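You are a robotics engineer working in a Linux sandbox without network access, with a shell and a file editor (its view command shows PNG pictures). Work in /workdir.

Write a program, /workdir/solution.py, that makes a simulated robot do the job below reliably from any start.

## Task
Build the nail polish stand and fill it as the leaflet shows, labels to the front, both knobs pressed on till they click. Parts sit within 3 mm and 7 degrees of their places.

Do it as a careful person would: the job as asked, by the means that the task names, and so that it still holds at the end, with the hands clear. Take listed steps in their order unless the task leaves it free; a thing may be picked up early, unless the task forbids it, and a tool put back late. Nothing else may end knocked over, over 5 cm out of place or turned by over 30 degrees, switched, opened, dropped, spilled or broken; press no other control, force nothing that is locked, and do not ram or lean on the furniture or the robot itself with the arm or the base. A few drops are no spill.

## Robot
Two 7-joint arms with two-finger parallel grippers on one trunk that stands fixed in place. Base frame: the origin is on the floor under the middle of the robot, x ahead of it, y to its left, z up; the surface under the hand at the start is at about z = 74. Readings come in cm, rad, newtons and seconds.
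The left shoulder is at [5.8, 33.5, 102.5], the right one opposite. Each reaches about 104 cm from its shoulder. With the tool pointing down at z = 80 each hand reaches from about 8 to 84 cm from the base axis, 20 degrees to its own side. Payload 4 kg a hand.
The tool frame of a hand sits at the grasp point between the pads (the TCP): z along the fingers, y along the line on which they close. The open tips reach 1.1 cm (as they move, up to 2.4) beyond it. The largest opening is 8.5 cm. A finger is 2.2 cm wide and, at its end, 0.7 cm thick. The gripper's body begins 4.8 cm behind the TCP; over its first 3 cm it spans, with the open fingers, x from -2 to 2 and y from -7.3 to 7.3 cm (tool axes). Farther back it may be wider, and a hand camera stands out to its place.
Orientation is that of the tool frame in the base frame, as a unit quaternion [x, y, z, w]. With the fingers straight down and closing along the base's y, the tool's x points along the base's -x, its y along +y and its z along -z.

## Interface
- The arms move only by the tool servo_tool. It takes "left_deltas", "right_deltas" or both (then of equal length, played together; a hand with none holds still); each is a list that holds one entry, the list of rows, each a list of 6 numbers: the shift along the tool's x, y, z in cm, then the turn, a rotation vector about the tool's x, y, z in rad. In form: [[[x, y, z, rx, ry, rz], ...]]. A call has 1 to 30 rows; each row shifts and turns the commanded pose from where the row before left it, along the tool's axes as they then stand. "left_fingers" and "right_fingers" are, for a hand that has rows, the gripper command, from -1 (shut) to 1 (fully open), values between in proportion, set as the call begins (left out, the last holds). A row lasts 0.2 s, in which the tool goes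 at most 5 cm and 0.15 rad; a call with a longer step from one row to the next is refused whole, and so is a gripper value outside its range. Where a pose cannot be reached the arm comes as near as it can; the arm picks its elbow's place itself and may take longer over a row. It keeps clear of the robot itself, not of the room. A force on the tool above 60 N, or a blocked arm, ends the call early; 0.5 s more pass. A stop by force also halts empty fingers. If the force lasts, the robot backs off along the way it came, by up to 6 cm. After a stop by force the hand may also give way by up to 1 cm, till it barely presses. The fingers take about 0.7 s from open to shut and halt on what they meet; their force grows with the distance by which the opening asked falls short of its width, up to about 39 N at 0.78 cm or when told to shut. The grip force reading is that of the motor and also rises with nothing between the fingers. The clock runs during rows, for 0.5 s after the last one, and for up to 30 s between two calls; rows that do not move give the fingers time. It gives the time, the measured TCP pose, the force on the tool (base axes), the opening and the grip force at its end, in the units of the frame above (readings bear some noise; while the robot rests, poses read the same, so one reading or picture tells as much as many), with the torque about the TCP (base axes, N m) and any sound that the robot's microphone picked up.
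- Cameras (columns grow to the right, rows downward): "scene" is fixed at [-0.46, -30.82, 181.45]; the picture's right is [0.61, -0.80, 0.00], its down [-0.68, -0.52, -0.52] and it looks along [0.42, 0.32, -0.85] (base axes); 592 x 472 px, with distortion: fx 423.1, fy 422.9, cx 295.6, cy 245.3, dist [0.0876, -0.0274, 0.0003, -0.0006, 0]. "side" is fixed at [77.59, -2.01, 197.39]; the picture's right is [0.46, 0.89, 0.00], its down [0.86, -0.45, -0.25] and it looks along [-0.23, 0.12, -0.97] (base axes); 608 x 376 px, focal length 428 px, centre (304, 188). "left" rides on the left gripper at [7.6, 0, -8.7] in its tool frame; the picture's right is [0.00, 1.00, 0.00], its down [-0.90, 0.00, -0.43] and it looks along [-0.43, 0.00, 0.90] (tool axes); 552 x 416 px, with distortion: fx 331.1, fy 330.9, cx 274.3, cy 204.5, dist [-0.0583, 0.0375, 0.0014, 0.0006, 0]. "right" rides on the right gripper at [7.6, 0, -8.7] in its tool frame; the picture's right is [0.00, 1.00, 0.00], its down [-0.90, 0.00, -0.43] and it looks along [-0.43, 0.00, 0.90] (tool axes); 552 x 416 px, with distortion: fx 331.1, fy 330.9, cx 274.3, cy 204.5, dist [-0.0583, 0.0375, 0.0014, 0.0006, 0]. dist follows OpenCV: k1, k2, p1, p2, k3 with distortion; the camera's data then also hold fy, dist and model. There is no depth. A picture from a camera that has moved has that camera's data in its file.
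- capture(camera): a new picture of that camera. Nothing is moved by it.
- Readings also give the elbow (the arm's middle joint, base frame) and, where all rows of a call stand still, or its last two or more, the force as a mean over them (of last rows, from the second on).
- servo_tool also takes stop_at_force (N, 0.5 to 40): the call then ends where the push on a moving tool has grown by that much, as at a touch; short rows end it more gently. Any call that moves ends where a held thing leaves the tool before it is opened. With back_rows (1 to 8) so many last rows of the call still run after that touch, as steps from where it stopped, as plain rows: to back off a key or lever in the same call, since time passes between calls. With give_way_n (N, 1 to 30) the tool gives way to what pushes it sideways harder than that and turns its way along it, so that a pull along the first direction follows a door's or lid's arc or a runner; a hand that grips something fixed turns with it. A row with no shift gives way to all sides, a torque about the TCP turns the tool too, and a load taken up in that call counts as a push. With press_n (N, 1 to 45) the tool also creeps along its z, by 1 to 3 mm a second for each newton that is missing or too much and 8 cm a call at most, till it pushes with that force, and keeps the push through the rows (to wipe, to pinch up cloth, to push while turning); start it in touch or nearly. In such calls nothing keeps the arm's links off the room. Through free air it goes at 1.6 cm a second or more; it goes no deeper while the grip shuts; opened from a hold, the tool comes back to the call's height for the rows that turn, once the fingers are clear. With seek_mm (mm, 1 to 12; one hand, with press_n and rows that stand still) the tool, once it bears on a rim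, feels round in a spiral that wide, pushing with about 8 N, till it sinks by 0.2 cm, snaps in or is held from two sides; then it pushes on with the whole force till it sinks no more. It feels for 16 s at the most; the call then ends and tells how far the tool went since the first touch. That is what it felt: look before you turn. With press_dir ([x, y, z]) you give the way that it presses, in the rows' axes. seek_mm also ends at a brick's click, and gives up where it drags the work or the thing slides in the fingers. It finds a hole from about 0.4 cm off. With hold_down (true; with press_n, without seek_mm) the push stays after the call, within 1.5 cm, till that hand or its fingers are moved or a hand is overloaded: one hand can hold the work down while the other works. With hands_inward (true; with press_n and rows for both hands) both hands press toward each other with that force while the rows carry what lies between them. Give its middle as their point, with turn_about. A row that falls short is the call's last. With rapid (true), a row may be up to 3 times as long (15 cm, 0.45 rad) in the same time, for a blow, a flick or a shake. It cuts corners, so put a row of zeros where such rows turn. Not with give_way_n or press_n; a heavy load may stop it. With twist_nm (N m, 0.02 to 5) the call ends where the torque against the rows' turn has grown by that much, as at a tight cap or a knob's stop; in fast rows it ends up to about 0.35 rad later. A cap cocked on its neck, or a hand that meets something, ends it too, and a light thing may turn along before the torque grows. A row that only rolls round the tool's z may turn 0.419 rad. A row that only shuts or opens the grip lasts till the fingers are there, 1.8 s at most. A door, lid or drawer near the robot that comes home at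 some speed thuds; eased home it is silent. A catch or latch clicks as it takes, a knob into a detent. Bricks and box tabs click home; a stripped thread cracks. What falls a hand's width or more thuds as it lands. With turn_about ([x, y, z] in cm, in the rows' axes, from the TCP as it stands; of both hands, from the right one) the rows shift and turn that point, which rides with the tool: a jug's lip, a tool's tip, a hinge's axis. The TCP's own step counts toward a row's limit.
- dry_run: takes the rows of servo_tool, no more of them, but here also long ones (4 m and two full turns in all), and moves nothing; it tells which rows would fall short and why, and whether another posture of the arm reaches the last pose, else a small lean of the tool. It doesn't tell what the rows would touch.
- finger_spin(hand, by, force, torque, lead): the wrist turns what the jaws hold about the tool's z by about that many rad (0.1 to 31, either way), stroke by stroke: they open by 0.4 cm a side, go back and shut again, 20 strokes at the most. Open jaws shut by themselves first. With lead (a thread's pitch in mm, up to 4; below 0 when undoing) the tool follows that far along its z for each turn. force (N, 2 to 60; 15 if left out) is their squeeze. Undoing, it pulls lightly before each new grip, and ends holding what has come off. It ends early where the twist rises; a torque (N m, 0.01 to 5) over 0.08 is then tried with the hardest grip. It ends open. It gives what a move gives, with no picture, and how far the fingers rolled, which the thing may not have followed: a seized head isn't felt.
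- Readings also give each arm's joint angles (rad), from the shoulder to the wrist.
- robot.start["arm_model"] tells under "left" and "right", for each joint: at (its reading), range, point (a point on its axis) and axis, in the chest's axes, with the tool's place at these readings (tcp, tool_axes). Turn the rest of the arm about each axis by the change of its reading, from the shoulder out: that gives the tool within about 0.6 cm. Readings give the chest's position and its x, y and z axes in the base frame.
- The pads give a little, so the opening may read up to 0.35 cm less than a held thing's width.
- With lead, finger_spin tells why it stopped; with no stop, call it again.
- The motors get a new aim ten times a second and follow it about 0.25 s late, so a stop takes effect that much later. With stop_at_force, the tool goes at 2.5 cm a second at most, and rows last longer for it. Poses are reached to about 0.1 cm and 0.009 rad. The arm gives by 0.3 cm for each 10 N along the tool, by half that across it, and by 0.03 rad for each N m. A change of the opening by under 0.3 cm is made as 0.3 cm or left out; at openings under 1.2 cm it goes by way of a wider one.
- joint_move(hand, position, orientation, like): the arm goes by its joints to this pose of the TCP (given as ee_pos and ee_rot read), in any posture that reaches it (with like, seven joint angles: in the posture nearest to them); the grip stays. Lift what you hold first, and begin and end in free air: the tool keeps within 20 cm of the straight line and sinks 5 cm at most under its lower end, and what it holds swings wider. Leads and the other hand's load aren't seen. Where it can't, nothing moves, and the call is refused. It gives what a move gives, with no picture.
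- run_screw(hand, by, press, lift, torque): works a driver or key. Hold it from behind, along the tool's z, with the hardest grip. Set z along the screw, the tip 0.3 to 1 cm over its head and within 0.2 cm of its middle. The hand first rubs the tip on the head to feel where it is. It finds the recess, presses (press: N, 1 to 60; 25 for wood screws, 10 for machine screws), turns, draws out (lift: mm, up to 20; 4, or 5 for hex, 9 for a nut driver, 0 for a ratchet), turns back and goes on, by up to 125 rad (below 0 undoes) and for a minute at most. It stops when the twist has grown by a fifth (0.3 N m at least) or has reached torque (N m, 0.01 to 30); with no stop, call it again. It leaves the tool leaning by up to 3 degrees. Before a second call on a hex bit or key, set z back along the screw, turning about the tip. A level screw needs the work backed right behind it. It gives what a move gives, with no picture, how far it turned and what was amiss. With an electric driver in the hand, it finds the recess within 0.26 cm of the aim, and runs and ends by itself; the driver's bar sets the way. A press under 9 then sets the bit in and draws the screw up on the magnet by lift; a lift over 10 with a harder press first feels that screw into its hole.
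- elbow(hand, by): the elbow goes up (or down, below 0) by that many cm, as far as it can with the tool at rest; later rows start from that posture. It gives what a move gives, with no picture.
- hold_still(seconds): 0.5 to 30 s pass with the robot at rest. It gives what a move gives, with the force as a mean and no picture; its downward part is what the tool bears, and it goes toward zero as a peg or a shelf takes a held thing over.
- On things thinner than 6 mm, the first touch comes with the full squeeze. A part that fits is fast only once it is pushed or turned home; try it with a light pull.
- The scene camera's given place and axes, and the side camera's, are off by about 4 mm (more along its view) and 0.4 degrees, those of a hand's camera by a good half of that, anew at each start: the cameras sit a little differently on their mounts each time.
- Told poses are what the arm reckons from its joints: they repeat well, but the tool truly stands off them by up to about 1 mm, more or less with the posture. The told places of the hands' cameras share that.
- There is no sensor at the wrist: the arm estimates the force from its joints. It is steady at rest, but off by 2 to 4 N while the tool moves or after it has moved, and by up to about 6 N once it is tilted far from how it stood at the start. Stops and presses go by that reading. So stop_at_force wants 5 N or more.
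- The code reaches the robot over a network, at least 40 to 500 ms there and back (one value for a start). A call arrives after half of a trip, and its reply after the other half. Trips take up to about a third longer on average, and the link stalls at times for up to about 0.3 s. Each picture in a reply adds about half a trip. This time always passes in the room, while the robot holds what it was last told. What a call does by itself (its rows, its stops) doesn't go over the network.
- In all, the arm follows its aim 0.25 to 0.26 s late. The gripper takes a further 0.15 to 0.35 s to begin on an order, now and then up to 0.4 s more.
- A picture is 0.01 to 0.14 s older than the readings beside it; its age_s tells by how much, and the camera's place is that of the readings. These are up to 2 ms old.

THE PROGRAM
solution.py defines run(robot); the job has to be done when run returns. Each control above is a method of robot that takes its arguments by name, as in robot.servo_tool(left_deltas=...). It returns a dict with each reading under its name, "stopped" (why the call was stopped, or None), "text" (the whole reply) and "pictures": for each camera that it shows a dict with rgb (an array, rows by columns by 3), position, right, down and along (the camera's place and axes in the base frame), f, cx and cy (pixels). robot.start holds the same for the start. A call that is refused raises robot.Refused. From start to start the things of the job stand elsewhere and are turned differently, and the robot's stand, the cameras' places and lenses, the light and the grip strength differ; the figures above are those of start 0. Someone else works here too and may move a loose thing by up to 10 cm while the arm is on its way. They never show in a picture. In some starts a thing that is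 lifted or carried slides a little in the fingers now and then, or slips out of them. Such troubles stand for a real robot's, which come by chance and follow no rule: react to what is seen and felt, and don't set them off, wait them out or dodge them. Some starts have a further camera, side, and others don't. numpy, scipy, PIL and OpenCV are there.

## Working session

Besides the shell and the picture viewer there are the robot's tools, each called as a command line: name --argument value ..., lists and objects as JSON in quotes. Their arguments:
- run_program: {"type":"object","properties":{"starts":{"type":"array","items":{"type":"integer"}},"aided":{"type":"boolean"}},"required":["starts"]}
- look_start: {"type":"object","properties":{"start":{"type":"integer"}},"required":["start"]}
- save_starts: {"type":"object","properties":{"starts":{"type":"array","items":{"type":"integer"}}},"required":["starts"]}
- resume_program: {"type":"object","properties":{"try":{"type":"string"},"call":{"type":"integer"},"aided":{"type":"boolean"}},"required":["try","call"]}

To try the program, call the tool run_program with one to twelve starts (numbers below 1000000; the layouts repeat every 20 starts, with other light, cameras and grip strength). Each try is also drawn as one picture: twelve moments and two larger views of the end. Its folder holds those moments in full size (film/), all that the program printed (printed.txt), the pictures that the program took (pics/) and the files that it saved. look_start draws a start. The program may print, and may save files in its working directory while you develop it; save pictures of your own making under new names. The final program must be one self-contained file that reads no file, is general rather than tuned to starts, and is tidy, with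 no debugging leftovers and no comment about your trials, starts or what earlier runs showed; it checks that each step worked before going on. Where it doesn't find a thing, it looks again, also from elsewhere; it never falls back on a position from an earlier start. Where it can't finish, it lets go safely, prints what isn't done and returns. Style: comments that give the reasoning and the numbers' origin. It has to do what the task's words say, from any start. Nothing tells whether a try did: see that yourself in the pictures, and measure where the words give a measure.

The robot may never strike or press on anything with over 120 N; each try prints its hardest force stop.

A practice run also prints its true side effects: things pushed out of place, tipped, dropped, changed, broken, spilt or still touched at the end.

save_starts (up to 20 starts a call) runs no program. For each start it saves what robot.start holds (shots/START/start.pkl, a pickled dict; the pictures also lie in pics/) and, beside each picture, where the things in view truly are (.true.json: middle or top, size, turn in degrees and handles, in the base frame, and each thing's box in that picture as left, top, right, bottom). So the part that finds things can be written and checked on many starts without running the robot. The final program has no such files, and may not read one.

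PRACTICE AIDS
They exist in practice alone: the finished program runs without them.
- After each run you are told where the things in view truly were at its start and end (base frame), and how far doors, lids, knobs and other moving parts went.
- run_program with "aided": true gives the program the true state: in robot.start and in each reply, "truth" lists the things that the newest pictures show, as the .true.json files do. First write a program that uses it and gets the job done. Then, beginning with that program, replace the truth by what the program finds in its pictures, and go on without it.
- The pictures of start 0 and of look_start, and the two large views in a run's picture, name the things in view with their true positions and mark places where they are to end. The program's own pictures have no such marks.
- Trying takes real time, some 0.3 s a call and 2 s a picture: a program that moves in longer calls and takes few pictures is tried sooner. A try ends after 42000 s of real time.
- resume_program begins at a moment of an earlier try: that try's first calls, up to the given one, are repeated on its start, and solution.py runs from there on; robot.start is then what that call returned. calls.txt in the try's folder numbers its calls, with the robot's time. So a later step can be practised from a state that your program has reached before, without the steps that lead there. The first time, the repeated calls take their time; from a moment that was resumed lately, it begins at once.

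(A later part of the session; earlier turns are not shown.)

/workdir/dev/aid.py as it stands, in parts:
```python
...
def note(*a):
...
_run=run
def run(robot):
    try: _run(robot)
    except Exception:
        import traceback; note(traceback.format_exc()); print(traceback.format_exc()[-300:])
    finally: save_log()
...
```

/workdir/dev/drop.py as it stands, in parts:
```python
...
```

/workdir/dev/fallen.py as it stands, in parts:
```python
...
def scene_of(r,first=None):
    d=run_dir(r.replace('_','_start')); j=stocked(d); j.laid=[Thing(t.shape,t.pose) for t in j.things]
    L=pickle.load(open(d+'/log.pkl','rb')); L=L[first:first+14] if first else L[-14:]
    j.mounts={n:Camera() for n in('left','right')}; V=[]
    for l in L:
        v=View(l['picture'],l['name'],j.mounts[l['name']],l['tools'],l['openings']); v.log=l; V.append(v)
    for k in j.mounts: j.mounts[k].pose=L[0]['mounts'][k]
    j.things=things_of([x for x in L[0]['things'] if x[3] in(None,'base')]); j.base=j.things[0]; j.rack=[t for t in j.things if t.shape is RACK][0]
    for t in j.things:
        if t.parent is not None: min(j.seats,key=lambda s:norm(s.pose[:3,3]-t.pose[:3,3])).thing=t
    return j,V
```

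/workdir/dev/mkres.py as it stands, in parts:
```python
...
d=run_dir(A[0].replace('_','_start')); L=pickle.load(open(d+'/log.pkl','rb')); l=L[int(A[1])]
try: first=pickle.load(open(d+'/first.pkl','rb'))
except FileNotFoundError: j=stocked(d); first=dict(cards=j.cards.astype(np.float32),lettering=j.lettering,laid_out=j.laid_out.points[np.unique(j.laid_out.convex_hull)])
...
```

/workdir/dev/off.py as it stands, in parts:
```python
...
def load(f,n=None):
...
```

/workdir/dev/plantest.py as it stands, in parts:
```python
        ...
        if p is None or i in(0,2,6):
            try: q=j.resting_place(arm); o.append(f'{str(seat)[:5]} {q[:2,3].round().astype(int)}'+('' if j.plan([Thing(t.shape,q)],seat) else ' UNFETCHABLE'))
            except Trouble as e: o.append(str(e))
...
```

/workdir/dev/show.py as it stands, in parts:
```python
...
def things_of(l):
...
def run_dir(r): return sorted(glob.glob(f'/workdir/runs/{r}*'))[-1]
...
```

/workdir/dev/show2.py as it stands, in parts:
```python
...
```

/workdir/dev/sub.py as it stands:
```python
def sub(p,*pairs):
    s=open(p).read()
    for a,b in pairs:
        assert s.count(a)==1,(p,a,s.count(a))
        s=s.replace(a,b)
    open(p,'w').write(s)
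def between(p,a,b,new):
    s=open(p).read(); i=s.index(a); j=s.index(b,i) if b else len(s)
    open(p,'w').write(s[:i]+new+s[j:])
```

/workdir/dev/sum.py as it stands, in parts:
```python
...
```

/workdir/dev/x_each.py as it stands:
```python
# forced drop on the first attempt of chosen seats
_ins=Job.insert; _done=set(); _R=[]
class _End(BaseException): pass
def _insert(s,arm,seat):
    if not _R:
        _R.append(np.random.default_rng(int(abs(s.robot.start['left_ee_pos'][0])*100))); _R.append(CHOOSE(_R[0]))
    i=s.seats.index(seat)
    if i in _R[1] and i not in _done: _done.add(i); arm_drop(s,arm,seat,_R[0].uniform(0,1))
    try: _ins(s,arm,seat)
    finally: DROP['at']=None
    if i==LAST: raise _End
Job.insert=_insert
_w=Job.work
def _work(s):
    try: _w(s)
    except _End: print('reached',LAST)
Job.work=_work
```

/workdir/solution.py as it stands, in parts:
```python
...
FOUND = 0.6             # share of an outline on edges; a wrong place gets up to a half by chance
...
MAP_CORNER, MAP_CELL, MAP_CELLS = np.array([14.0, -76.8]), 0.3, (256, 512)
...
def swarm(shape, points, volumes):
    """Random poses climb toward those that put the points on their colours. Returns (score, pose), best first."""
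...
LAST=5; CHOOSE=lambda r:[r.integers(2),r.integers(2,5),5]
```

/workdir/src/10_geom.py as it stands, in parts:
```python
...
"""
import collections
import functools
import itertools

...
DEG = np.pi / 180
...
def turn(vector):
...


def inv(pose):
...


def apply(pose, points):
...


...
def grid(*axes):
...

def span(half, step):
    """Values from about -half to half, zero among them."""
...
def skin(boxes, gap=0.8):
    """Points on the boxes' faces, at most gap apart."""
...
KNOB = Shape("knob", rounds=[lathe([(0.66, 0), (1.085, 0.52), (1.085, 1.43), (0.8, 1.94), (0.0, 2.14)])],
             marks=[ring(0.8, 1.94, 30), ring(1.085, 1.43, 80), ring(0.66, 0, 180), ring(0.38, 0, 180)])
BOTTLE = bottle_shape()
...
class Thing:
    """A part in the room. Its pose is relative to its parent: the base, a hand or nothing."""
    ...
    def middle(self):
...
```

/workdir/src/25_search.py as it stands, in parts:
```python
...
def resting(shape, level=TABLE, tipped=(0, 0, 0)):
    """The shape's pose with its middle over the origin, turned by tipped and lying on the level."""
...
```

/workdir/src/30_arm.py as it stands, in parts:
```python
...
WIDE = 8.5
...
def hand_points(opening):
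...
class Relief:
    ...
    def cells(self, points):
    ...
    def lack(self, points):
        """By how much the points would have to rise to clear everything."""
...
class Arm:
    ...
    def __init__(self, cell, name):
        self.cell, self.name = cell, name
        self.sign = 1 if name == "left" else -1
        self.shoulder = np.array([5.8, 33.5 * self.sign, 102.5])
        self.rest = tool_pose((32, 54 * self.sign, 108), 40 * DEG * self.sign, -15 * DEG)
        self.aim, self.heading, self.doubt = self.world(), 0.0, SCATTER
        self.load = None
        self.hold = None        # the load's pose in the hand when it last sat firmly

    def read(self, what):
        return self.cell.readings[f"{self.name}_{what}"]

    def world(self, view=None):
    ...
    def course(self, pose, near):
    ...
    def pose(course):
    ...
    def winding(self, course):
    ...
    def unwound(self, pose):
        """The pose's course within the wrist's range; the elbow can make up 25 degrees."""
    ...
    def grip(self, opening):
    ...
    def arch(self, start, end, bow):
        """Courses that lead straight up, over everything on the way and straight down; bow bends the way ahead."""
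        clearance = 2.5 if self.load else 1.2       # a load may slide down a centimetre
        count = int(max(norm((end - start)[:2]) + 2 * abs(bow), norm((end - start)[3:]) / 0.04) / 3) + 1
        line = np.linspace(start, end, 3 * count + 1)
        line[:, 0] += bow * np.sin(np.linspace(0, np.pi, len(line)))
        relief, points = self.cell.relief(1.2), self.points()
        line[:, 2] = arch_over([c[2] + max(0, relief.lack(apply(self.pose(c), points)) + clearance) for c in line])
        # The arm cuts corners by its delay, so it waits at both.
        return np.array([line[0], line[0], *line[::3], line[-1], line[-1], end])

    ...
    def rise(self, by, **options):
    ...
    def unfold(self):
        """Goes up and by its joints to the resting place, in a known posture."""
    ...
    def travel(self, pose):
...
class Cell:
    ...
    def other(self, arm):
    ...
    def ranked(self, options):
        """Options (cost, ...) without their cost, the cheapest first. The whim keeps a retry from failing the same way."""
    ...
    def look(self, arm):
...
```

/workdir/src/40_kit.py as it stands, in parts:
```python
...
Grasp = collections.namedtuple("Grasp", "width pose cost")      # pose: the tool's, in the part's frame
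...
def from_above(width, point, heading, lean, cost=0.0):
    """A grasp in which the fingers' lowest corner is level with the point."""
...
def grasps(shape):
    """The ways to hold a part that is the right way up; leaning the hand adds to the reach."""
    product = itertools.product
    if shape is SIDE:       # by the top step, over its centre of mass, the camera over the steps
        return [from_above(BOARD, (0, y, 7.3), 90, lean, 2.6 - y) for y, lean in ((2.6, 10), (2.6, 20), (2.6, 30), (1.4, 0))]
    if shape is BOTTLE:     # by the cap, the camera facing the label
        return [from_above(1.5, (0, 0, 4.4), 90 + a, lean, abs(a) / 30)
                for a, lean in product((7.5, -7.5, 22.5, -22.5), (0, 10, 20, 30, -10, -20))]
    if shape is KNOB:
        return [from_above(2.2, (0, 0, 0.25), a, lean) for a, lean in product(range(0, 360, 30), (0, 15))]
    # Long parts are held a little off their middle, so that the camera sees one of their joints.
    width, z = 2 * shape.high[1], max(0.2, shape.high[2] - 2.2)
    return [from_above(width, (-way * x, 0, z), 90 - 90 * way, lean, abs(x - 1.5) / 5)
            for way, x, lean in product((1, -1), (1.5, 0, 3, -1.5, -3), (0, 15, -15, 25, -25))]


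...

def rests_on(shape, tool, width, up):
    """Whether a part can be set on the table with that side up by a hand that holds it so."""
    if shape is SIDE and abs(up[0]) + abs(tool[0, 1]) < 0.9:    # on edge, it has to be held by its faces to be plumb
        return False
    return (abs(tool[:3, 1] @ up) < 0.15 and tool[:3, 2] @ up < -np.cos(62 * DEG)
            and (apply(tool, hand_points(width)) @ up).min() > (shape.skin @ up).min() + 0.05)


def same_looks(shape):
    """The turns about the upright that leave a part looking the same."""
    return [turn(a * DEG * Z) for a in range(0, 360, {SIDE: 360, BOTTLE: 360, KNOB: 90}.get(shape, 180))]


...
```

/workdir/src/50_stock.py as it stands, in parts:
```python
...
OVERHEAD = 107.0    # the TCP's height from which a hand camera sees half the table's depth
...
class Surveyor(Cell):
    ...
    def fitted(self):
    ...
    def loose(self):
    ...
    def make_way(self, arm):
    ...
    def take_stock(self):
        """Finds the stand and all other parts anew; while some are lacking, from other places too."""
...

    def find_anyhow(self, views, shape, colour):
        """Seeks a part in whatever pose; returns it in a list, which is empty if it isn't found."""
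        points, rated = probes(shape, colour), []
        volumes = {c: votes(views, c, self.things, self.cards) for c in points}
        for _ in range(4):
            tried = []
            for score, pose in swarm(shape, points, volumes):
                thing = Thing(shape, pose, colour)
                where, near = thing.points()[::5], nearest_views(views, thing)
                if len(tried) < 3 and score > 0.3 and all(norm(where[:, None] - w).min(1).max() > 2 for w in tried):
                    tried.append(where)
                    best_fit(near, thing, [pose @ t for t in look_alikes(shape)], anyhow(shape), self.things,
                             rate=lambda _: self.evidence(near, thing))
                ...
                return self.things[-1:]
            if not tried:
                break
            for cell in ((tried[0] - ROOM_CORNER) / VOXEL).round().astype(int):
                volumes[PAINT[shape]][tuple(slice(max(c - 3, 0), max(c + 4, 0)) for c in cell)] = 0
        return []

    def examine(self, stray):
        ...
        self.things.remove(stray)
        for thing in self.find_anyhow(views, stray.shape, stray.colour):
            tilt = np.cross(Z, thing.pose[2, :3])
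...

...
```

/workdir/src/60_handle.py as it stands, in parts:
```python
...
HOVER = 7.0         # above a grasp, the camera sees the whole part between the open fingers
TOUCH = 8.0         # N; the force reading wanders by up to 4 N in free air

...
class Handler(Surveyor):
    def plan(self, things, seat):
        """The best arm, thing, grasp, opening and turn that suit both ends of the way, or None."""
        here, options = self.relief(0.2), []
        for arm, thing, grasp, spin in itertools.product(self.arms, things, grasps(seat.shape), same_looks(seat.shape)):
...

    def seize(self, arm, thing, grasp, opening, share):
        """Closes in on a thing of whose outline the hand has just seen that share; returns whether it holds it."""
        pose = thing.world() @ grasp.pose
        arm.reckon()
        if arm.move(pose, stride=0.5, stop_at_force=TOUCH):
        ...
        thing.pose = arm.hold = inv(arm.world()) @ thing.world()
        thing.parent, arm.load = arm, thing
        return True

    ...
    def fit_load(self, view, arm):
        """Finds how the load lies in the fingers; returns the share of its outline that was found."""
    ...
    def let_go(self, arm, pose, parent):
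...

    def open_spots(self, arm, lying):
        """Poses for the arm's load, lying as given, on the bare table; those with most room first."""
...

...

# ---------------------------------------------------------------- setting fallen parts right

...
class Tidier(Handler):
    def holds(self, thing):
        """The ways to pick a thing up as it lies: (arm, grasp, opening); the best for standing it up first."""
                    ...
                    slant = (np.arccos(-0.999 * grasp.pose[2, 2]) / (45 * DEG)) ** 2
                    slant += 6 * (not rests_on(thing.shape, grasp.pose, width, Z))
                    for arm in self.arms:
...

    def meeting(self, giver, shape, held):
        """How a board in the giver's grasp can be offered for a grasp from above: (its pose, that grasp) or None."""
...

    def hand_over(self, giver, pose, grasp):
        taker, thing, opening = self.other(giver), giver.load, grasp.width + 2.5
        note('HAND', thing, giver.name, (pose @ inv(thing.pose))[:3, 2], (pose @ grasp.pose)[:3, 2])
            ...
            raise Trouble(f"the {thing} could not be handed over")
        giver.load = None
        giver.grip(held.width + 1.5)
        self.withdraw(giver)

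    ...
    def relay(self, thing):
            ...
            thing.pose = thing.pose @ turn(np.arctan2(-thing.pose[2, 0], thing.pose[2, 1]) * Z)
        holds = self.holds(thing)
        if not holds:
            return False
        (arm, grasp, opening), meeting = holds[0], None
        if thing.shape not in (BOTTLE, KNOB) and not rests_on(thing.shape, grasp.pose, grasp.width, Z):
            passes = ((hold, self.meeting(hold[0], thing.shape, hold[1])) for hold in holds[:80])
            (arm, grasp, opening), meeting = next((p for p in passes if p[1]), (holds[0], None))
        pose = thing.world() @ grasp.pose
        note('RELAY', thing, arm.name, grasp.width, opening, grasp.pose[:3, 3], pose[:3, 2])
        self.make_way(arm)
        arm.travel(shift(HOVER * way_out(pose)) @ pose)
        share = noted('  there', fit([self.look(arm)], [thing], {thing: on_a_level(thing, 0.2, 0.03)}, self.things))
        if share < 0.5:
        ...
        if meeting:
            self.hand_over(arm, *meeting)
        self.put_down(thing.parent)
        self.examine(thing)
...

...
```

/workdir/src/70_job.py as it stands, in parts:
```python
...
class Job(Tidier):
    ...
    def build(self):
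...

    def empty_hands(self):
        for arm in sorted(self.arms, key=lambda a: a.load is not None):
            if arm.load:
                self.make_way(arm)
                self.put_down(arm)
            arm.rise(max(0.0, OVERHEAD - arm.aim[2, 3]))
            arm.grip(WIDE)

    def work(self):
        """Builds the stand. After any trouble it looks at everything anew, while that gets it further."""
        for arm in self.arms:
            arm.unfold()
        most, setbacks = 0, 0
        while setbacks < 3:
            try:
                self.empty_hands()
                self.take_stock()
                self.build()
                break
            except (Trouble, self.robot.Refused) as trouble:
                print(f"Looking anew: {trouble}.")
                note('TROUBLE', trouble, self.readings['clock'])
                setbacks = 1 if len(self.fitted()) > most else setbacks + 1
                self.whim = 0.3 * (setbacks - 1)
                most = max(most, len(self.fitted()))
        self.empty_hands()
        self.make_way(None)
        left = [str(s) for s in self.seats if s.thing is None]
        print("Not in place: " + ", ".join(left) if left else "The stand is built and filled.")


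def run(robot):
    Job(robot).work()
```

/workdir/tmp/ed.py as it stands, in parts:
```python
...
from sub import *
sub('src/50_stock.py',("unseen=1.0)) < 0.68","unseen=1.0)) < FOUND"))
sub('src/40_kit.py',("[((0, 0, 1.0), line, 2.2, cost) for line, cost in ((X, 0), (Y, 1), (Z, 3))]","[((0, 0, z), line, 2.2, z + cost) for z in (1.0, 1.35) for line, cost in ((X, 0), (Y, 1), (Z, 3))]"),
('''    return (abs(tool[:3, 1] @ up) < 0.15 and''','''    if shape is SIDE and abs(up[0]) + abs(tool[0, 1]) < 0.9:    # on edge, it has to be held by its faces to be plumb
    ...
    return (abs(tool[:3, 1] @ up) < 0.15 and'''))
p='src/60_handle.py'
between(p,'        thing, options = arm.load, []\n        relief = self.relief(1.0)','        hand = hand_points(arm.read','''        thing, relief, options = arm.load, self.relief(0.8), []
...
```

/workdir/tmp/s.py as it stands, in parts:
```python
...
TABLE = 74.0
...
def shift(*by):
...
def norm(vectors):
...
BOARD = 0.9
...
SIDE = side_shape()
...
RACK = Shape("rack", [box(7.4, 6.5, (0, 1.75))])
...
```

View /workdir/tmp/a.png

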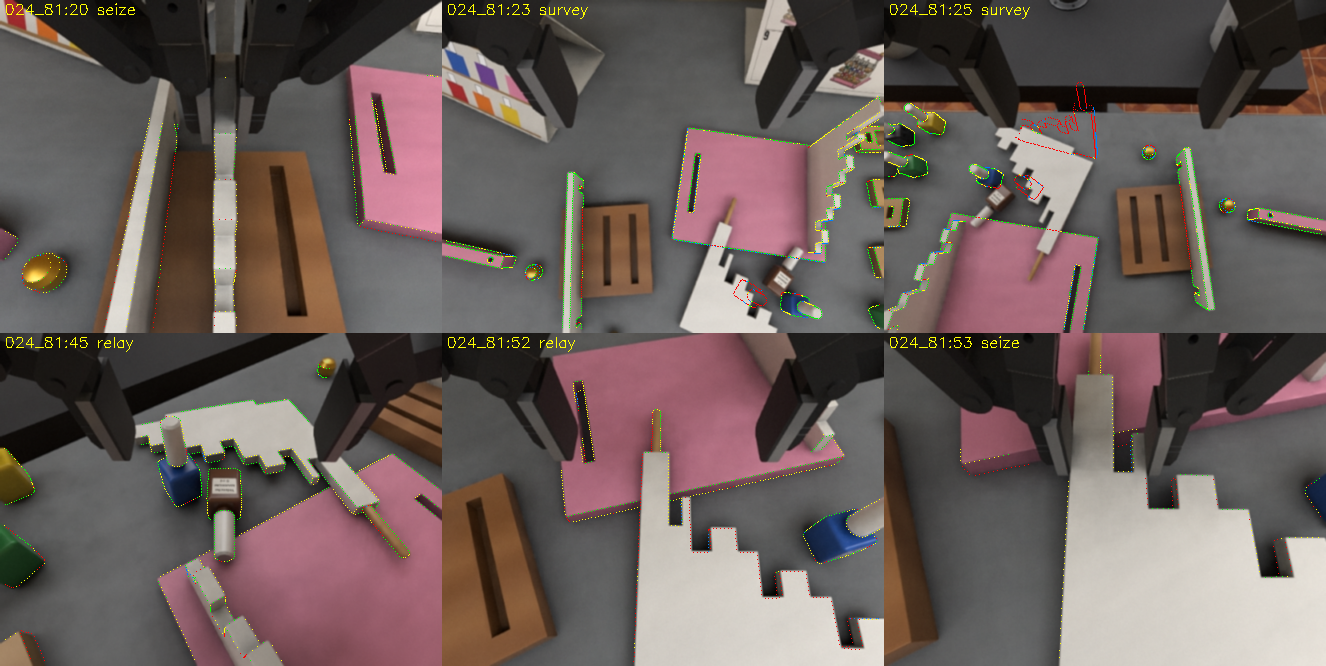

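```bash
cd /workdir && cat >> dev/fallen.py <<'E'
def state_at(r,i):
    d=run_dir(r.replace('_','_start')); l=pickle.load(open(d+'/log.pkl','rb'))[i]; j=Job(R); f=pickle.load(open(d+'/first.pkl','rb')); j.__dict__.update(f); j.laid_out=Delaunay(j.laid_out)
    j.things=things_of([x for x in l['things'] if x[3] in(None,'base')]); j.base=j.things[0]; j.rack=[t for t in j.things if t.shape is RACK][0]
    for k in j.mounts: j.mounts[k].pose=l['mounts'][k]
    for t in j.things:
        if t.parent is not None: min(j.seats,key=lambda s:norm(s.pose[:3,3]-t.pose[:3,3])).thing=t
    for a in j.arms: a.aim=a.rest; a.heading=a.course(a.rest,0)[3]
    return j
E
cat > tmp/u4.py <<'E'
exec(open('/workdir/dev/fallen.py').read())
np.set_printoptions(precision=1)
j=state_at('024_81',52); t=[t for t in j.loose() if t.shape is SIDE][0]
for alone in(0,1):
  if alone: j.things=[t]; t.pose=shift(48,0,0)@resting(SIDE,TABLE,np.pi/2*Y)
  H=j.holds(t); print(len(H))
  C=collections.Counter((round(g.width,1),bool(j.meeting(a,SIDE,g))) for a,g,o in H); print(C)
  print([(g.width,round(g.pose[2,2],1),round(g.pose[1,2],1)) for a,g,o in H if j.meeting(a,SIDE,g)][:40])
E
python3 tmp/u4.py | sed 's/np.float64//g'
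```

```text
40
Counter({(2.1, False): 24, (3.6, False): 16})
[]
24
Counter({(3.6, False): 8, (3.9, True): 8, (2.1, False): 8})
[(3.9, (0.0), (0.0)), (3.9, (0.0), (0.0)), (3.9, (0.0), (0.0)), (3.9, (0.0), (0.0)), (3.9, (0.0), (0.0)), (3.9, (0.0), (0.0)), (3.9, (0.0), (0.0)), (3.9, (0.0), (0.0))]
```

```bash
cd /workdir && python3 - <<'E'
exec(open('dev/sub.py').read())
sub('src/40_kit.py',("""        return [from_above(BOARD, (0, y, 7.3), 90, lean, 2.6 - y) for y, lean in ((2.6, 10), (2.6, 20), (2.6, 30), (1.4, 0))]
""","""        return [from_above(BOARD, (0, y, 7.3), 90, lean, 2.6 - y) for y, lean in [*product([2.6], range(10, 60, 10)), (1.4, 0)]]
"""))
E
cat >> tmp/u4.py <<'E'
  for a,g,o in H[::4]:
    m=j.meeting(a,SIDE,g)
    if m: print(g.width,(m[0]@g.pose)[:3,2],(m[0]@m[1].pose)[:3,2],m[1].pose[:3,2],m[0][2,:3])
E
python3 tmp/u4.py | sed 's/np.float64//g' | cut -c1-200
```

```text
40
Counter({(2.1, True): 24, (3.6, False): 16})
[(2.07, (-0.3), (-0.0)), (2.07, (-0.3), (-0.0)), (2.07, (-0.3), (-0.0)), (2.07, (-0.3), (-0.0)), (2.07, (-0.1), (0.0)), (2.07, (-0.1), (0.0)), (2.07, (-0.1), (0.0)), (2.07, (-0.1), (0.0)), (2.07, (-0.
2.07 [-0.2 -0.6 -0.7] [-0.2  0.6 -0.7] [ 0.0  0.8 -0.6] [-0.7 -0.6  0.4]
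2.07 [-0.3 -0.7 -0.7] [-0.3  0.7 -0.7] [ 0.0  0.8 -0.6] [-0.7 -0.7  0.2]
2.07 [-0.2 -0.6 -0.7] [-0.2  0.6 -0.7] [ 0.0  0.8 -0.6] [-0.7 -0.6  0.4]
2.07 [-0.3 -0.7 -0.7] [-0.3  0.7 -0.7] [ 0.0  0.8 -0.6] [-0.7 -0.7  0.2]
2.07 [-0.2 -0.7 -0.7] [-0.2  0.7 -0.7] [ 0.0  0.8 -0.6] [-0.7 -0.7  0.2]
2.07 [-0.2 -0.7 -0.7] [-0.2  0.7 -0.7] [ 0.0  0.8 -0.6] [-0.7 -0.7  0.2]
24
Counter({(3.6, False): 8, (3.9, True): 8, (2.1, True): 8})
[(3.9, (0.0), (0.0)), (3.9, (0.0), (0.0)), (3.9, (0.0), (0.0)), (3.9, (0.0), (0.0)), (2.07, (-0.0), (0.0)), (2.07, (-0.0), (0.0)), (2.07, (-0.0), (0.0)), (2.07, (-0.0), (0.0)), (3.9, (0.0), (0.0)), (3
3.9 [ 0.1 -0.7 -0.7] [ 0.1  0.7 -0.7] [ 0.0  0.2 -1.0] [-0.7 -0.0  0.7]
2.07 [-0.2 -0.7 -0.7] [-0.2  0.7 -0.7] [ 0.0  0.8 -0.6] [-0.7 -0.7  0.2]
3.9 [ 0.1 -0.7 -0.7] [ 0.1  0.7 -0.7] [ 0.0  0.2 -1.0] [-0.7 -0.0  0.7]
2.07 [-0.2 -0.7 -0.7] [-0.2  0.7 -0.7] [ 0.0  0.8 -0.6] [-0.7 -0.7  0.2]
```

```bash
cd /workdir && sed -n '/pic 34/,/STOCK/p;/RELAY back/,/pic 137/p' runs/024_start82/notes.txt | grep -v "  pic" | cut -c1-170;  python3 dev/show2.py 3 0.8 024_82:134n 024_82:135n 024_82:136
```

```text
stand 0.96 [54.138  5.126 73.952]
    side 0.41 0.9 [55.676 28.202 85.423] [ 0.002 -0.002  1.000] 4
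    side 0.41 0.9 [55.677 28.202 85.423] [ 0.002 -0.002  1.000] 4
    side 0.37 0.63 [55.476 28.363 85.671] [0.031 0.032 0.999] 4
  in place side 0.92 0.03
  still 0.98
  still 1.0
  still 0.99
  still 0.99
  still 0.98
  still 0.96
  still 0.95
  still 0.96
  still 0.96
  still 0.95
  still 0.9
  still 0.86
  still 0.93
  still 0.88
  still 0.84
  still 0.75
  still 0.64
AROUND side [55.676 28.202 85.423]
    side 0.42 0.18 [62.318 55.822 94.865] [0.854 0.266 0.448] 3
    side 0.42 0.18 [62.112 56.679 95.050] [0.786 0.233 0.573] 3
    side 0.42 0.28 [62.309 57.707 95.347] [-0.913 -0.398  0.094] 2
    side 0.37 0.62 [55.541 28.182 85.462] [0.002 0.023 1.000] 5
    side 0.35 0.49 [55.498 28.469 85.610] [0.043 0.023 0.999] 5
    side 0.35 0.33 [ 64.150 -57.892  88.908] [-0.307  0.016 -0.952] 1
    side 0.35 0.35 [ 68.616 -57.051  93.108] [ 0.887 -0.260  0.381] 1
    side 0.35 0.34 [ 62.552 -57.943  88.577] [-0.241  0.268 -0.933] 1
    side 0.35 0.17 [ 66.026 -57.440  99.951] [ 0.271 -0.500  0.823] 1
    side 0.34 0.2 [44.618 57.158 86.112] [ 0.536 -0.164 -0.828] 2
    side 0.34 0.13 [53.711 56.144 86.813] [-0.638 -0.292 -0.713] 3
    side 0.34 0.21 [56.659 58.730 91.268] [-0.892 -0.451 -0.038] 2
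suspect side None 0.41215107189371314
AROUND side [55.359 27.869 86.134]
    side 0.42 0.22 [61.992 55.855 95.235] [0.855 0.230 0.465] 3
    side 0.4 0.26 [61.871 56.993 95.821] [-0.935 -0.355  0.021] 3
    side 0.39 0.3 [72.180 57.244 89.831] [-0.767  0.262  0.586] 2
    side 0.37 0.89 [55.678 28.194 85.408] [-0.002 -0.003  1.000] 5
    side 0.36 0.88 [55.678 28.194 85.404] [-0.002 -0.002  1.000] 5
    side 0.35 0.26 [ 62.462 -58.251  88.913] [-0.244  0.273 -0.930] 1
FALLEN side [55.678 28.194 85.408] [-0.000 -0.000  1.000]
STOCK 398.7 21 []
RELAY back rail left 5.0 6.8 [-7.796  1.446  2.500] [ 0.181 -0.004 -0.983]
  there 0.94
grip 4.99 43.8 [-0.061  0.002 -0.055 -0.254  0.122  0.031]
closed 0.89
HAND back rail left [ 0.061 -0.710 -0.701] [ 0.059  0.707 -0.705]
  offered 0.86 [ 0.035  0.008 -0.004 -0.640 -4.809 -0.179]
grip 0.88 43.9 [-0.019  0.009  0.067  0.377 -0.070 -0.041]
closed 0.82
DOWN back rail [ 56.000 -26.000  76.500] [0.000 0.000 1.000]
AROUND back rail [ 56.000 -26.000  76.500]
```

View /workdir/tmp/a.png

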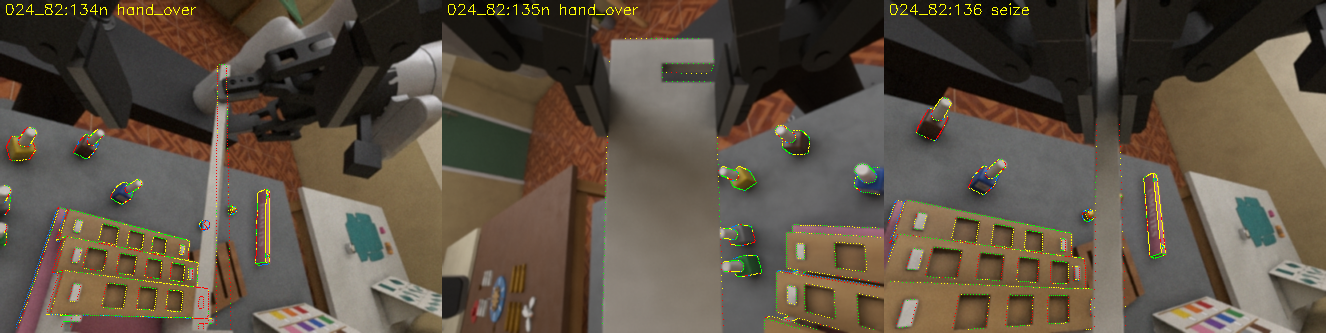

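```bash
cd /workdir && python3 - <<'E'
exec(open('dev/sub.py').read())
p='src/50_stock.py'
sub(p,("def find_anyhow(self, views, shape, colour):","def find_anyhow(self, views, shape, colour, hints=()):"),
("for score, pose in swarm(shape, points, volumes):\n","for score, pose in [(0.5, hint) for hint in hints] + swarm(shape, points, volumes):\n"),
("""            if not tried:
                break
""","""            if not tried:
                break
            hints = ()
"""),
("self.find_anyhow(views, stray.shape, stray.colour):","self.find_anyhow(views, stray.shape, stray.colour, [stray.pose]):"))
p='src/30_arm.py'
sub(p,("""        self.hold = None        # the load's pose in the hand when it last sat firmly
""","""        self.hold = None        # the load's pose in the hand when it last sat firmly
        self.source = None      # the tool's pose where it picked the load up
        self.slack = 0.0        # how much lower than that the load may hang
""".replace("""        self.source = None      # the tool's pose where it picked the load up
        self.slack = 0.0        # how much lower than that the load may hang
""","""        self.slack = 0.0        # how much lower than that it may hang
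        self.source = None      # the tool's pose where it picked the load up
""")),
("        clearance = 2.5 if self.load else 1.2       # a load may slide down a centimetre\n","        clearance = self.slack if self.load else 1.2\n"))
p='src/60_handle.py'
sub(p,("""TOUCH = 8.0 ""","""SLIDE = 3.0         # how far a load may slide down and still be held: the pads are 3.7 long
TOUCH = 8.0 """),
("thing.parent, arm.load = arm, thing\n","thing.parent, arm.load, arm.slack, arm.source = arm, thing, SLIDE, pose\n"))
between(p,'    def open_spots(','# ---------------------------------------------------------------- setting','''    def open_spots(self, arm, thing, grasp, lying):
        """Poses on the bare table for a thing that lies and is held as given; those with most room first."""
        relief, options = self.relief(0.8, without=thing), []
        room = ndimage.distance_transform_edt(relief.heights <= TABLE, MAP_CELL / 3)
        places = grid(np.arange(26, 66, 2), span(56, 2), [0])
        for yaw in np.arange(0, 360, 15) * DEG:
            points = (apply(turn(yaw * Z) @ lying, thing.shape.skin[::5]) + places[:, None]).reshape(-1, 3)
            clear = room[tuple(relief.cells(points).T)] * (self.laid_out.find_simplex(points[:, :2]) >= 0)
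            clear = np.minimum(clear.reshape(len(places), -1).min(1), 8)
            for place, free in zip(places, clear):
                if free > clear.max() / 3:
                    pose = shift(place) @ turn(yaw * Z) @ lying
                    tool = pose @ grasp.pose
                    strain = max(arm.strain(tool), arm.strain(shift(HOVER * Z) @ tool))
                    if strain < 1:
                        cost = 20 * max(0, strain - 0.9) - free / 2 + norm(tool[:3, 3] - thing.middle()) / 20
                        options.append((cost + abs(arm.winding(arm.unwound(tool)) - 2) / 4, pose, tool))
        hand = hand_points(grasp.width + 1.0)
        return (pose for pose, tool in self.ranked(options) if relief.lack(apply(tool, hand)) < 0.3)

    def resting_place(self, arm, thing, grasp):
        """Where to put a thing, or None: as near upright as the grasp allows, and best where it can be fetched from."""
        up = max((Z, X, -X, Y, -Y, -Z),
                 key=lambda u: rests_on(thing.shape, grasp, u) * (3 + 2 * u[2]) - grasp.pose[:3, 2] @ u)
        lying = resting(thing.shape, TABLE, np.pi * X if up[2] < 0 else np.cross(up, Z) * np.pi / 2)
        spots = list(itertools.islice(self.open_spots(arm, thing, grasp, lying), 150))
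        seat = next(s for s in self.seats if (s.thing, s.shape, s.colour) == (None, thing.shape, thing.colour))
        handy = (pose for pose in spots if up[2] > 0 and self.plan([Thing(thing.shape, pose)], seat, without=thing))
        return next(itertools.chain(handy, spots), None)

    def put_down(self, arm, pose):
        note('DOWN', arm.load, apply(pose, arm.load.shape.middle), pose[2, :3])
        arm.travel(shift(arm.slack * Z) @ pose @ inv(arm.load.pose))
        arm.rise(-arm.slack - 0.2, stride=0.2, stop_at_force=TOUCH)
        self.let_go(arm, pose, None)

    def unload(self, arm):
        """Puts down whatever the hand still holds after trouble, or else back where it came from."""
        if self.fit_load(self.look(arm), arm) < FOUND:
            arm.load.pose, arm.slack = arm.hold, SLIDE + arm.load.shape.radius / 2
        self.make_way(arm)
        pose = self.resting_place(arm, arm.load, Grasp(arm.read("grip_width"), inv(arm.load.pose), 0))
        self.put_down(arm, arm.source @ arm.load.pose if pose is None else pose)


''')
sub(p,("def plan(self, things, seat):","def plan(self, things, seat, without=None):"),("here, options = self.relief(0.2), []","here, options = self.relief(0.2, without), []"),
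("rests_on(thing.shape, grasp.pose, width, Z))","rests_on(thing.shape, grasp, Z))"))
between(p,'''        holds = self.holds(thing)
''','''        pose = thing.world() @ grasp.pose
        note('RELAY''','''        holds = self.holds(thing)
        if not holds:
            return False
        (arm, grasp, opening), meeting = holds[0], None
        if thing.shape not in (BOTTLE, KNOB) and not rests_on(thing.shape, grasp, Z):
            passes = ((hold, self.meeting(hold[0], thing.shape, hold[1])) for hold in holds[:80])
            (arm, grasp, opening), meeting = next((p for p in passes if p[1]), (holds[0], None))
        bearer, last_grasp = (self.other(arm), meeting[1]) if meeting else (arm, grasp)
        place = self.resting_place(bearer, thing, last_grasp)
        if place is None:
            return False
''')
sub(p,("self.put_down(thing.parent)","self.put_down(bearer, place)"),
("""        giver.load = None
""","""        giver.load, taker.source = None, place @ grasp.pose
"""),("def hand_over(self, giver, pose, grasp):\n","def hand_over(self, giver, pose, grasp, place):\n        \"\"\"Passes the load, offered in that pose, into that grasp of the other hand, which is to put it in place.\"\"\"\n"),
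("self.hand_over(arm, *meeting)","self.hand_over(arm, *meeting, place)"))
between('src/40_kit.py','def rests_on(','def same_looks','''def rests_on(shape, grasp, up):
    """Whether a part can be set on the table with that side up by a hand that holds it so."""
    tool = grasp.pose
    if shape is SIDE and abs(up[0]) + abs(tool[0, 1]) < 0.9:    # on edge, it has to be held by its faces to be plumb
        return False
    return (abs(tool[:3, 1] @ up) < 0.15 and tool[:3, 2] @ up < -np.cos(62 * DEG)
            and (apply(tool, hand_points(grasp.width)) @ up).min() > (shape.skin @ up).min() + 0.05)


''')
p='src/70_job.py'
between(p,'    def empty_hands(self):','def run(','''    def empty_hands(self):
        for arm in sorted(self.arms, key=lambda a: a.load is not None):
            if arm.load:
                self.unload(arm)
            arm.rise(max(0.0, OVERHEAD - arm.aim[2, 3]))
            arm.grip(WIDE)

    def retire(self):
        """Leaves the hands empty and clear. A load that can't be taken anywhere is lowered till it bears."""
        for last in False, False, True:
            with contextlib.suppress(Trouble, self.robot.Refused):
                for arm in self.arms:
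                    if last and arm.load:
                        arm.rise(TABLE + 2.5 - arm.aim[2, 3], stride=0.4, stop_at_force=TOUCH)
                        self.let_go(arm, arm.load.world(), None)
                self.empty_hands()
                return self.make_way(None)

    def work(self):
        """Builds the stand. After any trouble it looks at everything anew, while that gets it further."""
        for arm in self.arms:
            arm.unfold()
        most, setbacks = 0, 0
        while setbacks < 3:
            try:
                self.empty_hands()
                self.take_stock()
                self.build()
                break
            except (Trouble, self.robot.Refused) as trouble:
                print(f"Looking anew: {trouble}.")
                note('TROUBLE', trouble, self.readings['clock'])
                setbacks = 1 if len(self.fitted()) > most else setbacks + 1
                self.whim = 0.3 * (setbacks - 1)
                most = max(most, len(self.fitted()))
        self.retire()
        left = [str(s) for s in self.seats if s.thing is None]
        print("Not in place: " + ", ".join(left) if left else "The stand is built and filled.")


''')
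sub('src/10_geom.py',("import collections\n","import collections\nimport contextlib\n"))
sub('dev/plantest.py',("q=j.resting_place(arm);","q=j.resting_place(arm,t,g);"))
E
(cat src/*.py dev/aid.py dev/drop.py; sed 's/uniform(0,1)/uniform(0.3,1)/' dev/x_each.py; echo "LAST=4; CHOOSE=lambda r:[0,1,r.integers(2,5)]") > solution.py
```

```text
(no output)
```

run_program --starts '[89,92]' --aided true

```text
start 89: the program ran to its end; ended at 2321 s after 986 calls; force stops 0; side effects: none; picture: runs/025_start89/film.png
truly, at the start (base frame, cm): stand base middle [56.1, 10.0, 74.6], turned -96.0 degrees; stepped side middle [59.3, 27.4, 85.4], turned -88.0 degrees; stepped side middle [59.2, 31.4, 85.4], turned -88.0 degrees; back rail middle [58.8, 35.9, 77.0], turned 2.0 degrees; header sign middle [57.0, 45.8, 75.7], turned -164.0 degrees; three-well tier middle [45.7, -21.2, 74.7], turned -92.0 degrees; sealed polish middle [32.8, -27.1, 77.8], turned -110.0 degrees; sealed polish middle [38.9, -19.2, 77.8], turned -97.0 degrees; sealed polish middle [30.5, -9.1, 77.8], turned -100.0 degrees; four-well tier middle [62.8, -18.8, 74.7], turned -98.0 degrees; sealed polish middle [36.0, -8.0, 77.8], turned -173.0 degrees; sealed polish middle [31.7, 7.6, 77.8], turned -85.0 degrees; sealed polish middle [39.8, -24.7, 77.8], turned -101.0 degrees; sealed polish middle [31.6, -21.6, 77.8], turned 8.0 degrees; three-well tier middle [53.7, -19.0, 74.7], turned -84.0 degrees; sealed polish middle [40.4, 3.0, 77.8], turned -92.0 degrees
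truly, at the end (base frame, cm): stand base middle [56.0, 10.0, 74.6], turned -95.0 degrees; stepped side middle [57.2, 19.4, 84.8], turned -96.0 degrees; stepped side middle [55.4, 0.5, 84.8], turned -95.0 degrees; back rail middle [58.8, 35.9, 77.0], turned 2.0 degrees; header sign middle [57.0, 45.8, 75.7], turned -164.0 degrees; three-well tier middle [59.1, 9.7, 84.1], turned -95.0 degrees; sealed polish middle [32.8, -27.1, 77.8], turned -110.0 degrees; sealed polish middle [38.9, -19.2, 77.8], turned -97.0 degrees; sealed polish middle [30.5, -9.1, 77.8], turned -100.0 degrees; four-well tier middle [54.5, 10.2, 81.1], turned -95.0 degrees; sealed polish middle [36.0, -8.0, 77.8], turned -173.0 degrees; sealed polish middle [31.7, 7.6, 77.8], turned -85.0 degrees; sealed polish middle [39.8, -24.7, 77.8], turned -101.0 degrees; sealed polish middle [31.6, -21.6, 77.8], turned 8.0 degrees; three-well tier middle [49.9, 10.6, 78.1], turned -95.0 degrees; sealed polish middle [40.4, 3.0, 77.8], turned -92.0 degrees
Looking anew: the held thing left the tool.
Looking anew: the side slipped out of the fingers.
Looking anew: the held thing left the tool.
Looking anew: the three-well tier slipped out of the fingers.
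Looking anew: the four-well tier is not to be seen.
reached 4

start 92: the program ran to its end; ended at 1418 s after 658 calls; force stops 0; side effects: none; picture: runs/025_start92/film.png
truly, at the start (base frame, cm): stand base middle [38.0, -6.5, 74.6], turned 178.0 degrees; stepped side middle [46.8, 7.8, 85.4], turned -88.0 degrees; stepped side middle [46.7, 11.8, 85.4], turned -88.0 degrees; back rail middle [46.3, 16.3, 77.0], turned 2.0 degrees; header sign middle [43.3, 27.0, 75.7], turned -6.0 degrees; three-well tier middle [43.5, -33.4, 74.7], turned -89.0 degrees; sealed polish middle [28.9, -48.2, 77.8], turned -62.0 degrees; sealed polish middle [36.5, -41.4, 77.8], turned -89.0 degrees; sealed polish middle [28.3, -29.8, 77.8], turned -129.0 degrees; four-well tier middle [65.7, -6.6, 74.7], turned 153.0 degrees; sealed polish middle [35.6, -28.1, 77.8], turned -103.0 degrees; sealed polish middle [26.1, -20.0, 77.8], turned -96.0 degrees; sealed polish middle [36.9, -46.7, 77.8], turned -102.0 degrees; sealed polish middle [27.1, -41.6, 77.8], turned -73.0 degrees; three-well tier middle [49.9, -42.2, 74.7], turned -89.0 degrees; sealed polish middle [32.0, -22.9, 77.8], turned -131.0 degrees
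truly, at the end (base frame, cm): stand base middle [38.0, -6.5, 74.6], turned 178.0 degrees; stepped side middle [28.6, -6.2, 84.8], turned 178.0 degrees; stepped side middle [47.5, -7.1, 84.8], turned 178.0 degrees; back rail middle [46.3, 16.3, 77.0], turned 2.0 degrees; header sign middle [43.3, 27.0, 75.7], turned -6.0 degrees; three-well tier middle [38.3, -0.3, 78.1], turned 177.0 degrees; sealed polish middle [28.9, -48.2, 77.8], turned -62.0 degrees; sealed polish middle [36.5, -41.4, 77.8], turned -89.0 degrees; sealed polish middle [28.3, -29.8, 77.8], turned -129.0 degrees; four-well tier middle [38.1, -4.8, 81.1], turned 177.0 degrees; sealed polish middle [35.6, -28.1, 77.8], turned -103.0 degrees; sealed polish middle [26.1, -20.0, 77.8], turned -96.0 degrees; sealed polish middle [36.9, -46.7, 77.8], turned -102.0 degrees; sealed polish middle [27.1, -41.6, 77.8], turned -73.0 degrees; three-well tier middle [38.0, -9.4, 84.1], turned -3.0 degrees; sealed polish middle [32.0, -22.9, 77.8], turned -131.0 degrees
Looking anew: the held thing left the tool.
Looking anew: the side slipped out of the fingers.
Looking anew: the side does not go in.
Looking anew: the three-well tier slipped out of the fingers.
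reached 4
```

```bash
cd /workdir; python3 dev/sum.py 025
```

```text
-- 025_start89

STOCK 70.7 21 []@13 | 
FALLEN forced side [54.228  3.376 89.067]@15 | 
TROUBLE the held thing left the tool 126.2@15 | side:load 0.36@16 | side:SLID@16 | 
DOWN side [42.000 16.000 84.725] [0.000 0.000 1.000]@16 | 
TROUBLE the side slipped out of the fingers 149.9@16 | side:stand 0.78@30 | side:stand 0.78@30 | side:stand 0.46@30 | side:stand 0.36@30 | 
FALLEN side [ 51.097 -10.392  75.925] [-1.000 -0.001  0.027]@35 | 
STOCK 269.5 21 []@35 | 
RELAY side right 2.07 3.07 [-1.674  7.865 15.661] [ 0.027  0.341 -0.940]@35 | 
HAND side right [ 0.110  0.622 -0.776] [ 0.111 -0.618 -0.778]@37 | side:closed 0.74@40 | 
DOWN side [42.000 20.000 84.725] [0.000 0.000 1.000]@40 | 
FALLEN side [41.950 20.052 84.673] [ 0.000 -0.000  1.000]@45 | 
FALLEN forced side [47.259 19.744 88.909]@52 | 
TROUBLE the held thing left the tool 486.8@52 | side:load 0.57@53 | side:SLID@53 | 
DOWN side [42.000 16.000 84.725] [0.000 0.000 1.000]@53 | 
FALLEN side [41.821 14.619 84.679] [ 0.000 -0.000  1.000]@72 | 
STOCK 635.6 21 []@72 | side:load 0.36@75 | side:SLID@75 | 
RELAY three-well tier left 4.4 6.2 [4.775 0.000 2.556] [ 0.008 -0.174 -0.985]@87 | 
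DOWN three-well tier [ 54.000 -20.000  74.700] [0.000 0.000 1.000]@89 | 
FALLEN three-well tier [ 53.875 -19.987  74.686] [-0.000  0.000  1.000]@94 | 
FALLEN forced three-well tier [56.722  4.017 95.151]@96 | 
TROUBLE the three-well tier slipped out of the fingers 883.1@96 | three:stand 0.78@110 | three:stand 0.21@110 | three:stand 0.31@110 | three:stand 0.16@110 | three:stand 0.78@110 | three:stand 0.39@110 | three:stand 0.33@110 | three:stand 0.78@110 | three:stand 0.28@110 | three:stand 0.78@110 | in four-well 0.57 0.15@110 | 
FALLEN three-well tier [54.589  5.945 83.217] [0.000 0.368 0.930]@115 | 
STOCK 1076.0 20 [('four-well tier', None)]@120 | 
STOCK 1225.2 20 [('four-well tier', None)]@139 | 
FALLEN knob [34.067 21.773 74.991] [-0.000 -0.000  1.000]@163 | 
STOCK 1530.0 19 [('four-well tier', None), ('knob', None)]@173 | 
RELAY three-well tier left 4.4 6.2 [0.000 0.000 2.276] [ 0.354 -0.064 -0.933]@173 | 
DOWN three-well tier [ 54.000 -10.000  74.700] [0.000 0.000 1.000]@175 | 
FALLEN three-well tier [53.967 -9.968 74.692] [ 0.000 -0.000  1.000]@180 | 
TROUBLE the four-well tier is not to be seen 1622.8@180 | 
FALLEN four-well tier [54.539 10.202 81.036] [-0.000  0.000  1.000]@199 | 
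STOCK 1844.3 20 [('knob', None)]@209 | 
STOCK 2047.1 20 [('knob', None)]@233 | 
STOCK 2248.6 20 [('knob', None)]@257
-- 025_start92

STOCK 102.6 21 []@13 | 
FALLEN forced side [32.369 -1.677 89.178]@15 | 
TROUBLE the held thing left the tool 161.2@15 | side:load 0.61@16 | side:SLID@16 | 
DOWN side [ 54.000 -18.000  84.725] [0.000 0.000 1.000]@16 | 
FALLEN side [ 54.617 -16.613  84.700] [-0.000 -0.000  1.000]@35 | 
STOCK 324.7 21 []@35 | 
FALLEN forced side [47.040 -0.144 89.519]@42 | 
TROUBLE the side slipped out of the fingers 402.5@42 | 
FALLEN side [47.448 -1.935 85.931] [-0.000 -0.000  1.000]@61 | 
STOCK 548.8 21 []@61 | 
RELAY side left 0.9 2.7 [0.000 2.284 9.691] [ 0.044 -0.168 -0.985]@61 | 
DOWN side [64.000  6.000 84.725] [0.000 0.000 1.000]@63 | 
SHORT dry left [ 49.400   6.000 107.500   0.000  -0.000  -0.500] [ 59.500  19.900 107.500   5.000  -0.000  -0.500] 1.1@64 | 
SHORT look_around left [ 0.100  0.200 -0.000  2.400  0.000  4.400] [0.754, 0.731, 0.394, 0.852, 0.009, 2.053, 0.564]@64 | 
SHORT look_around left [ 0.100  0.500 -0.100  5.400  0.300  8.800] [0.714, 0.724, 0.309, 0.85, 0.044, 2.053, 0.504]@64 | 
SHORT look_around left [-0.000  0.900 -0.100  8.200  0.800 13.500] [0.71, 0.719, 0.314, 0.852, 0.033, 2.051, 0.483]@64 | 
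SHORT dry left [ 45.900  12.200 107.600   2.200  -0.000  -0.500] [ 59.500  19.900 107.500   5.000  -0.000  -0.500] 1.06@64 | 
SHORT look_around left [ 0.200 -0.100 -0.200  1.800  0.700  3.100] [0.661, 0.707, 0.227, 0.86, 0.051, 2.047, 0.405]@64 | 
SHORT look_around left [ 0.200 -0.000 -0.500  2.500  1.300  4.000] [0.611, 0.691, 0.15, 0.867, 0.054, 2.056, 0.29]@64 | 
SHORT look_around left [ 0.000  0.100 -0.200  0.800  1.500  1.400] [0.522, 0.679, 0.04, 0.895, 0.033, 2.051, 0.105]@64 | 
SHORT look_around left [ 0.400  0.100 -0.400  4.100  1.600  7.200] [0.522, 0.675, 0.04, 0.899, 0.035, 2.047, 0.105]@64 | 
FALLEN side [64.045  6.097 84.778] [-0.000  0.000  1.000]@65 | 
SHORT insert left [-0.200  0.200 -0.600 -0.200 -0.500  0.000] [0.876, 0.716, 0.314, 1.4, -0.421, 0.979, -1.95]@67 | 
SHORT insert left [-0.200  0.100 -0.500 -0.600 -0.300  0.000] [0.883, 0.714, 0.318, 1.408, -0.417, 0.969, -1.951]@67 | 
SHORT rise left [ 0.100  0.100  1.200  0.800  1.000 -0.100] [0.846, 0.625, 0.363, 0.745, -0.351, 1.71, -2.147]@67 | side:load 0.43@68 | side:SLID@68 | side:load 0.64@69 | side:SLID@69 | side:load 0.72@70 | side:load 0.71@71 | side:load 0.72@72 | side:load 0.79@73 | side:load 0.79@74 | side:load 0.48@75 | side:SLID@75 | side:load 0.65@76 | side:SLID@76 | side:load 0.69@77 | side:SLID@77 | side:load 0.67@78 | side:SLID@78 | side:load 0.78@79 | side:try10 | side:load 0.76@81 | side:try11 | 
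TROUBLE the side does not go in 855.1@81 | 
DOWN side [64.000  6.000 84.725] [0.000 0.000 1.000]@82 | 
STOCK 958.8 21 []@96 | 
FALLEN forced three-well tier [ 41.426 -18.162  97.700]@113 | 
TROUBLE the three-well tier slipped out of the fingers 1142.6@113 | 
FALLEN three-well tier [ 40.472 -15.413  75.852] [-0.000 -0.000  1.000]@132 | 
STOCK 1285.5 21 []@132 | 
RELAY three-well tier left 4.4 6.2 [-0.000 -0.000  2.338] [ 0.000  0.000 -1.000]@132 | 
DOWN three-well tier [62.000 -4.000 74.700] [0.000 0.000 1.000]@134 | 
FALLEN three-well tier [62.035 -3.941 74.699] [-0.000  0.000  1.000]@136
```

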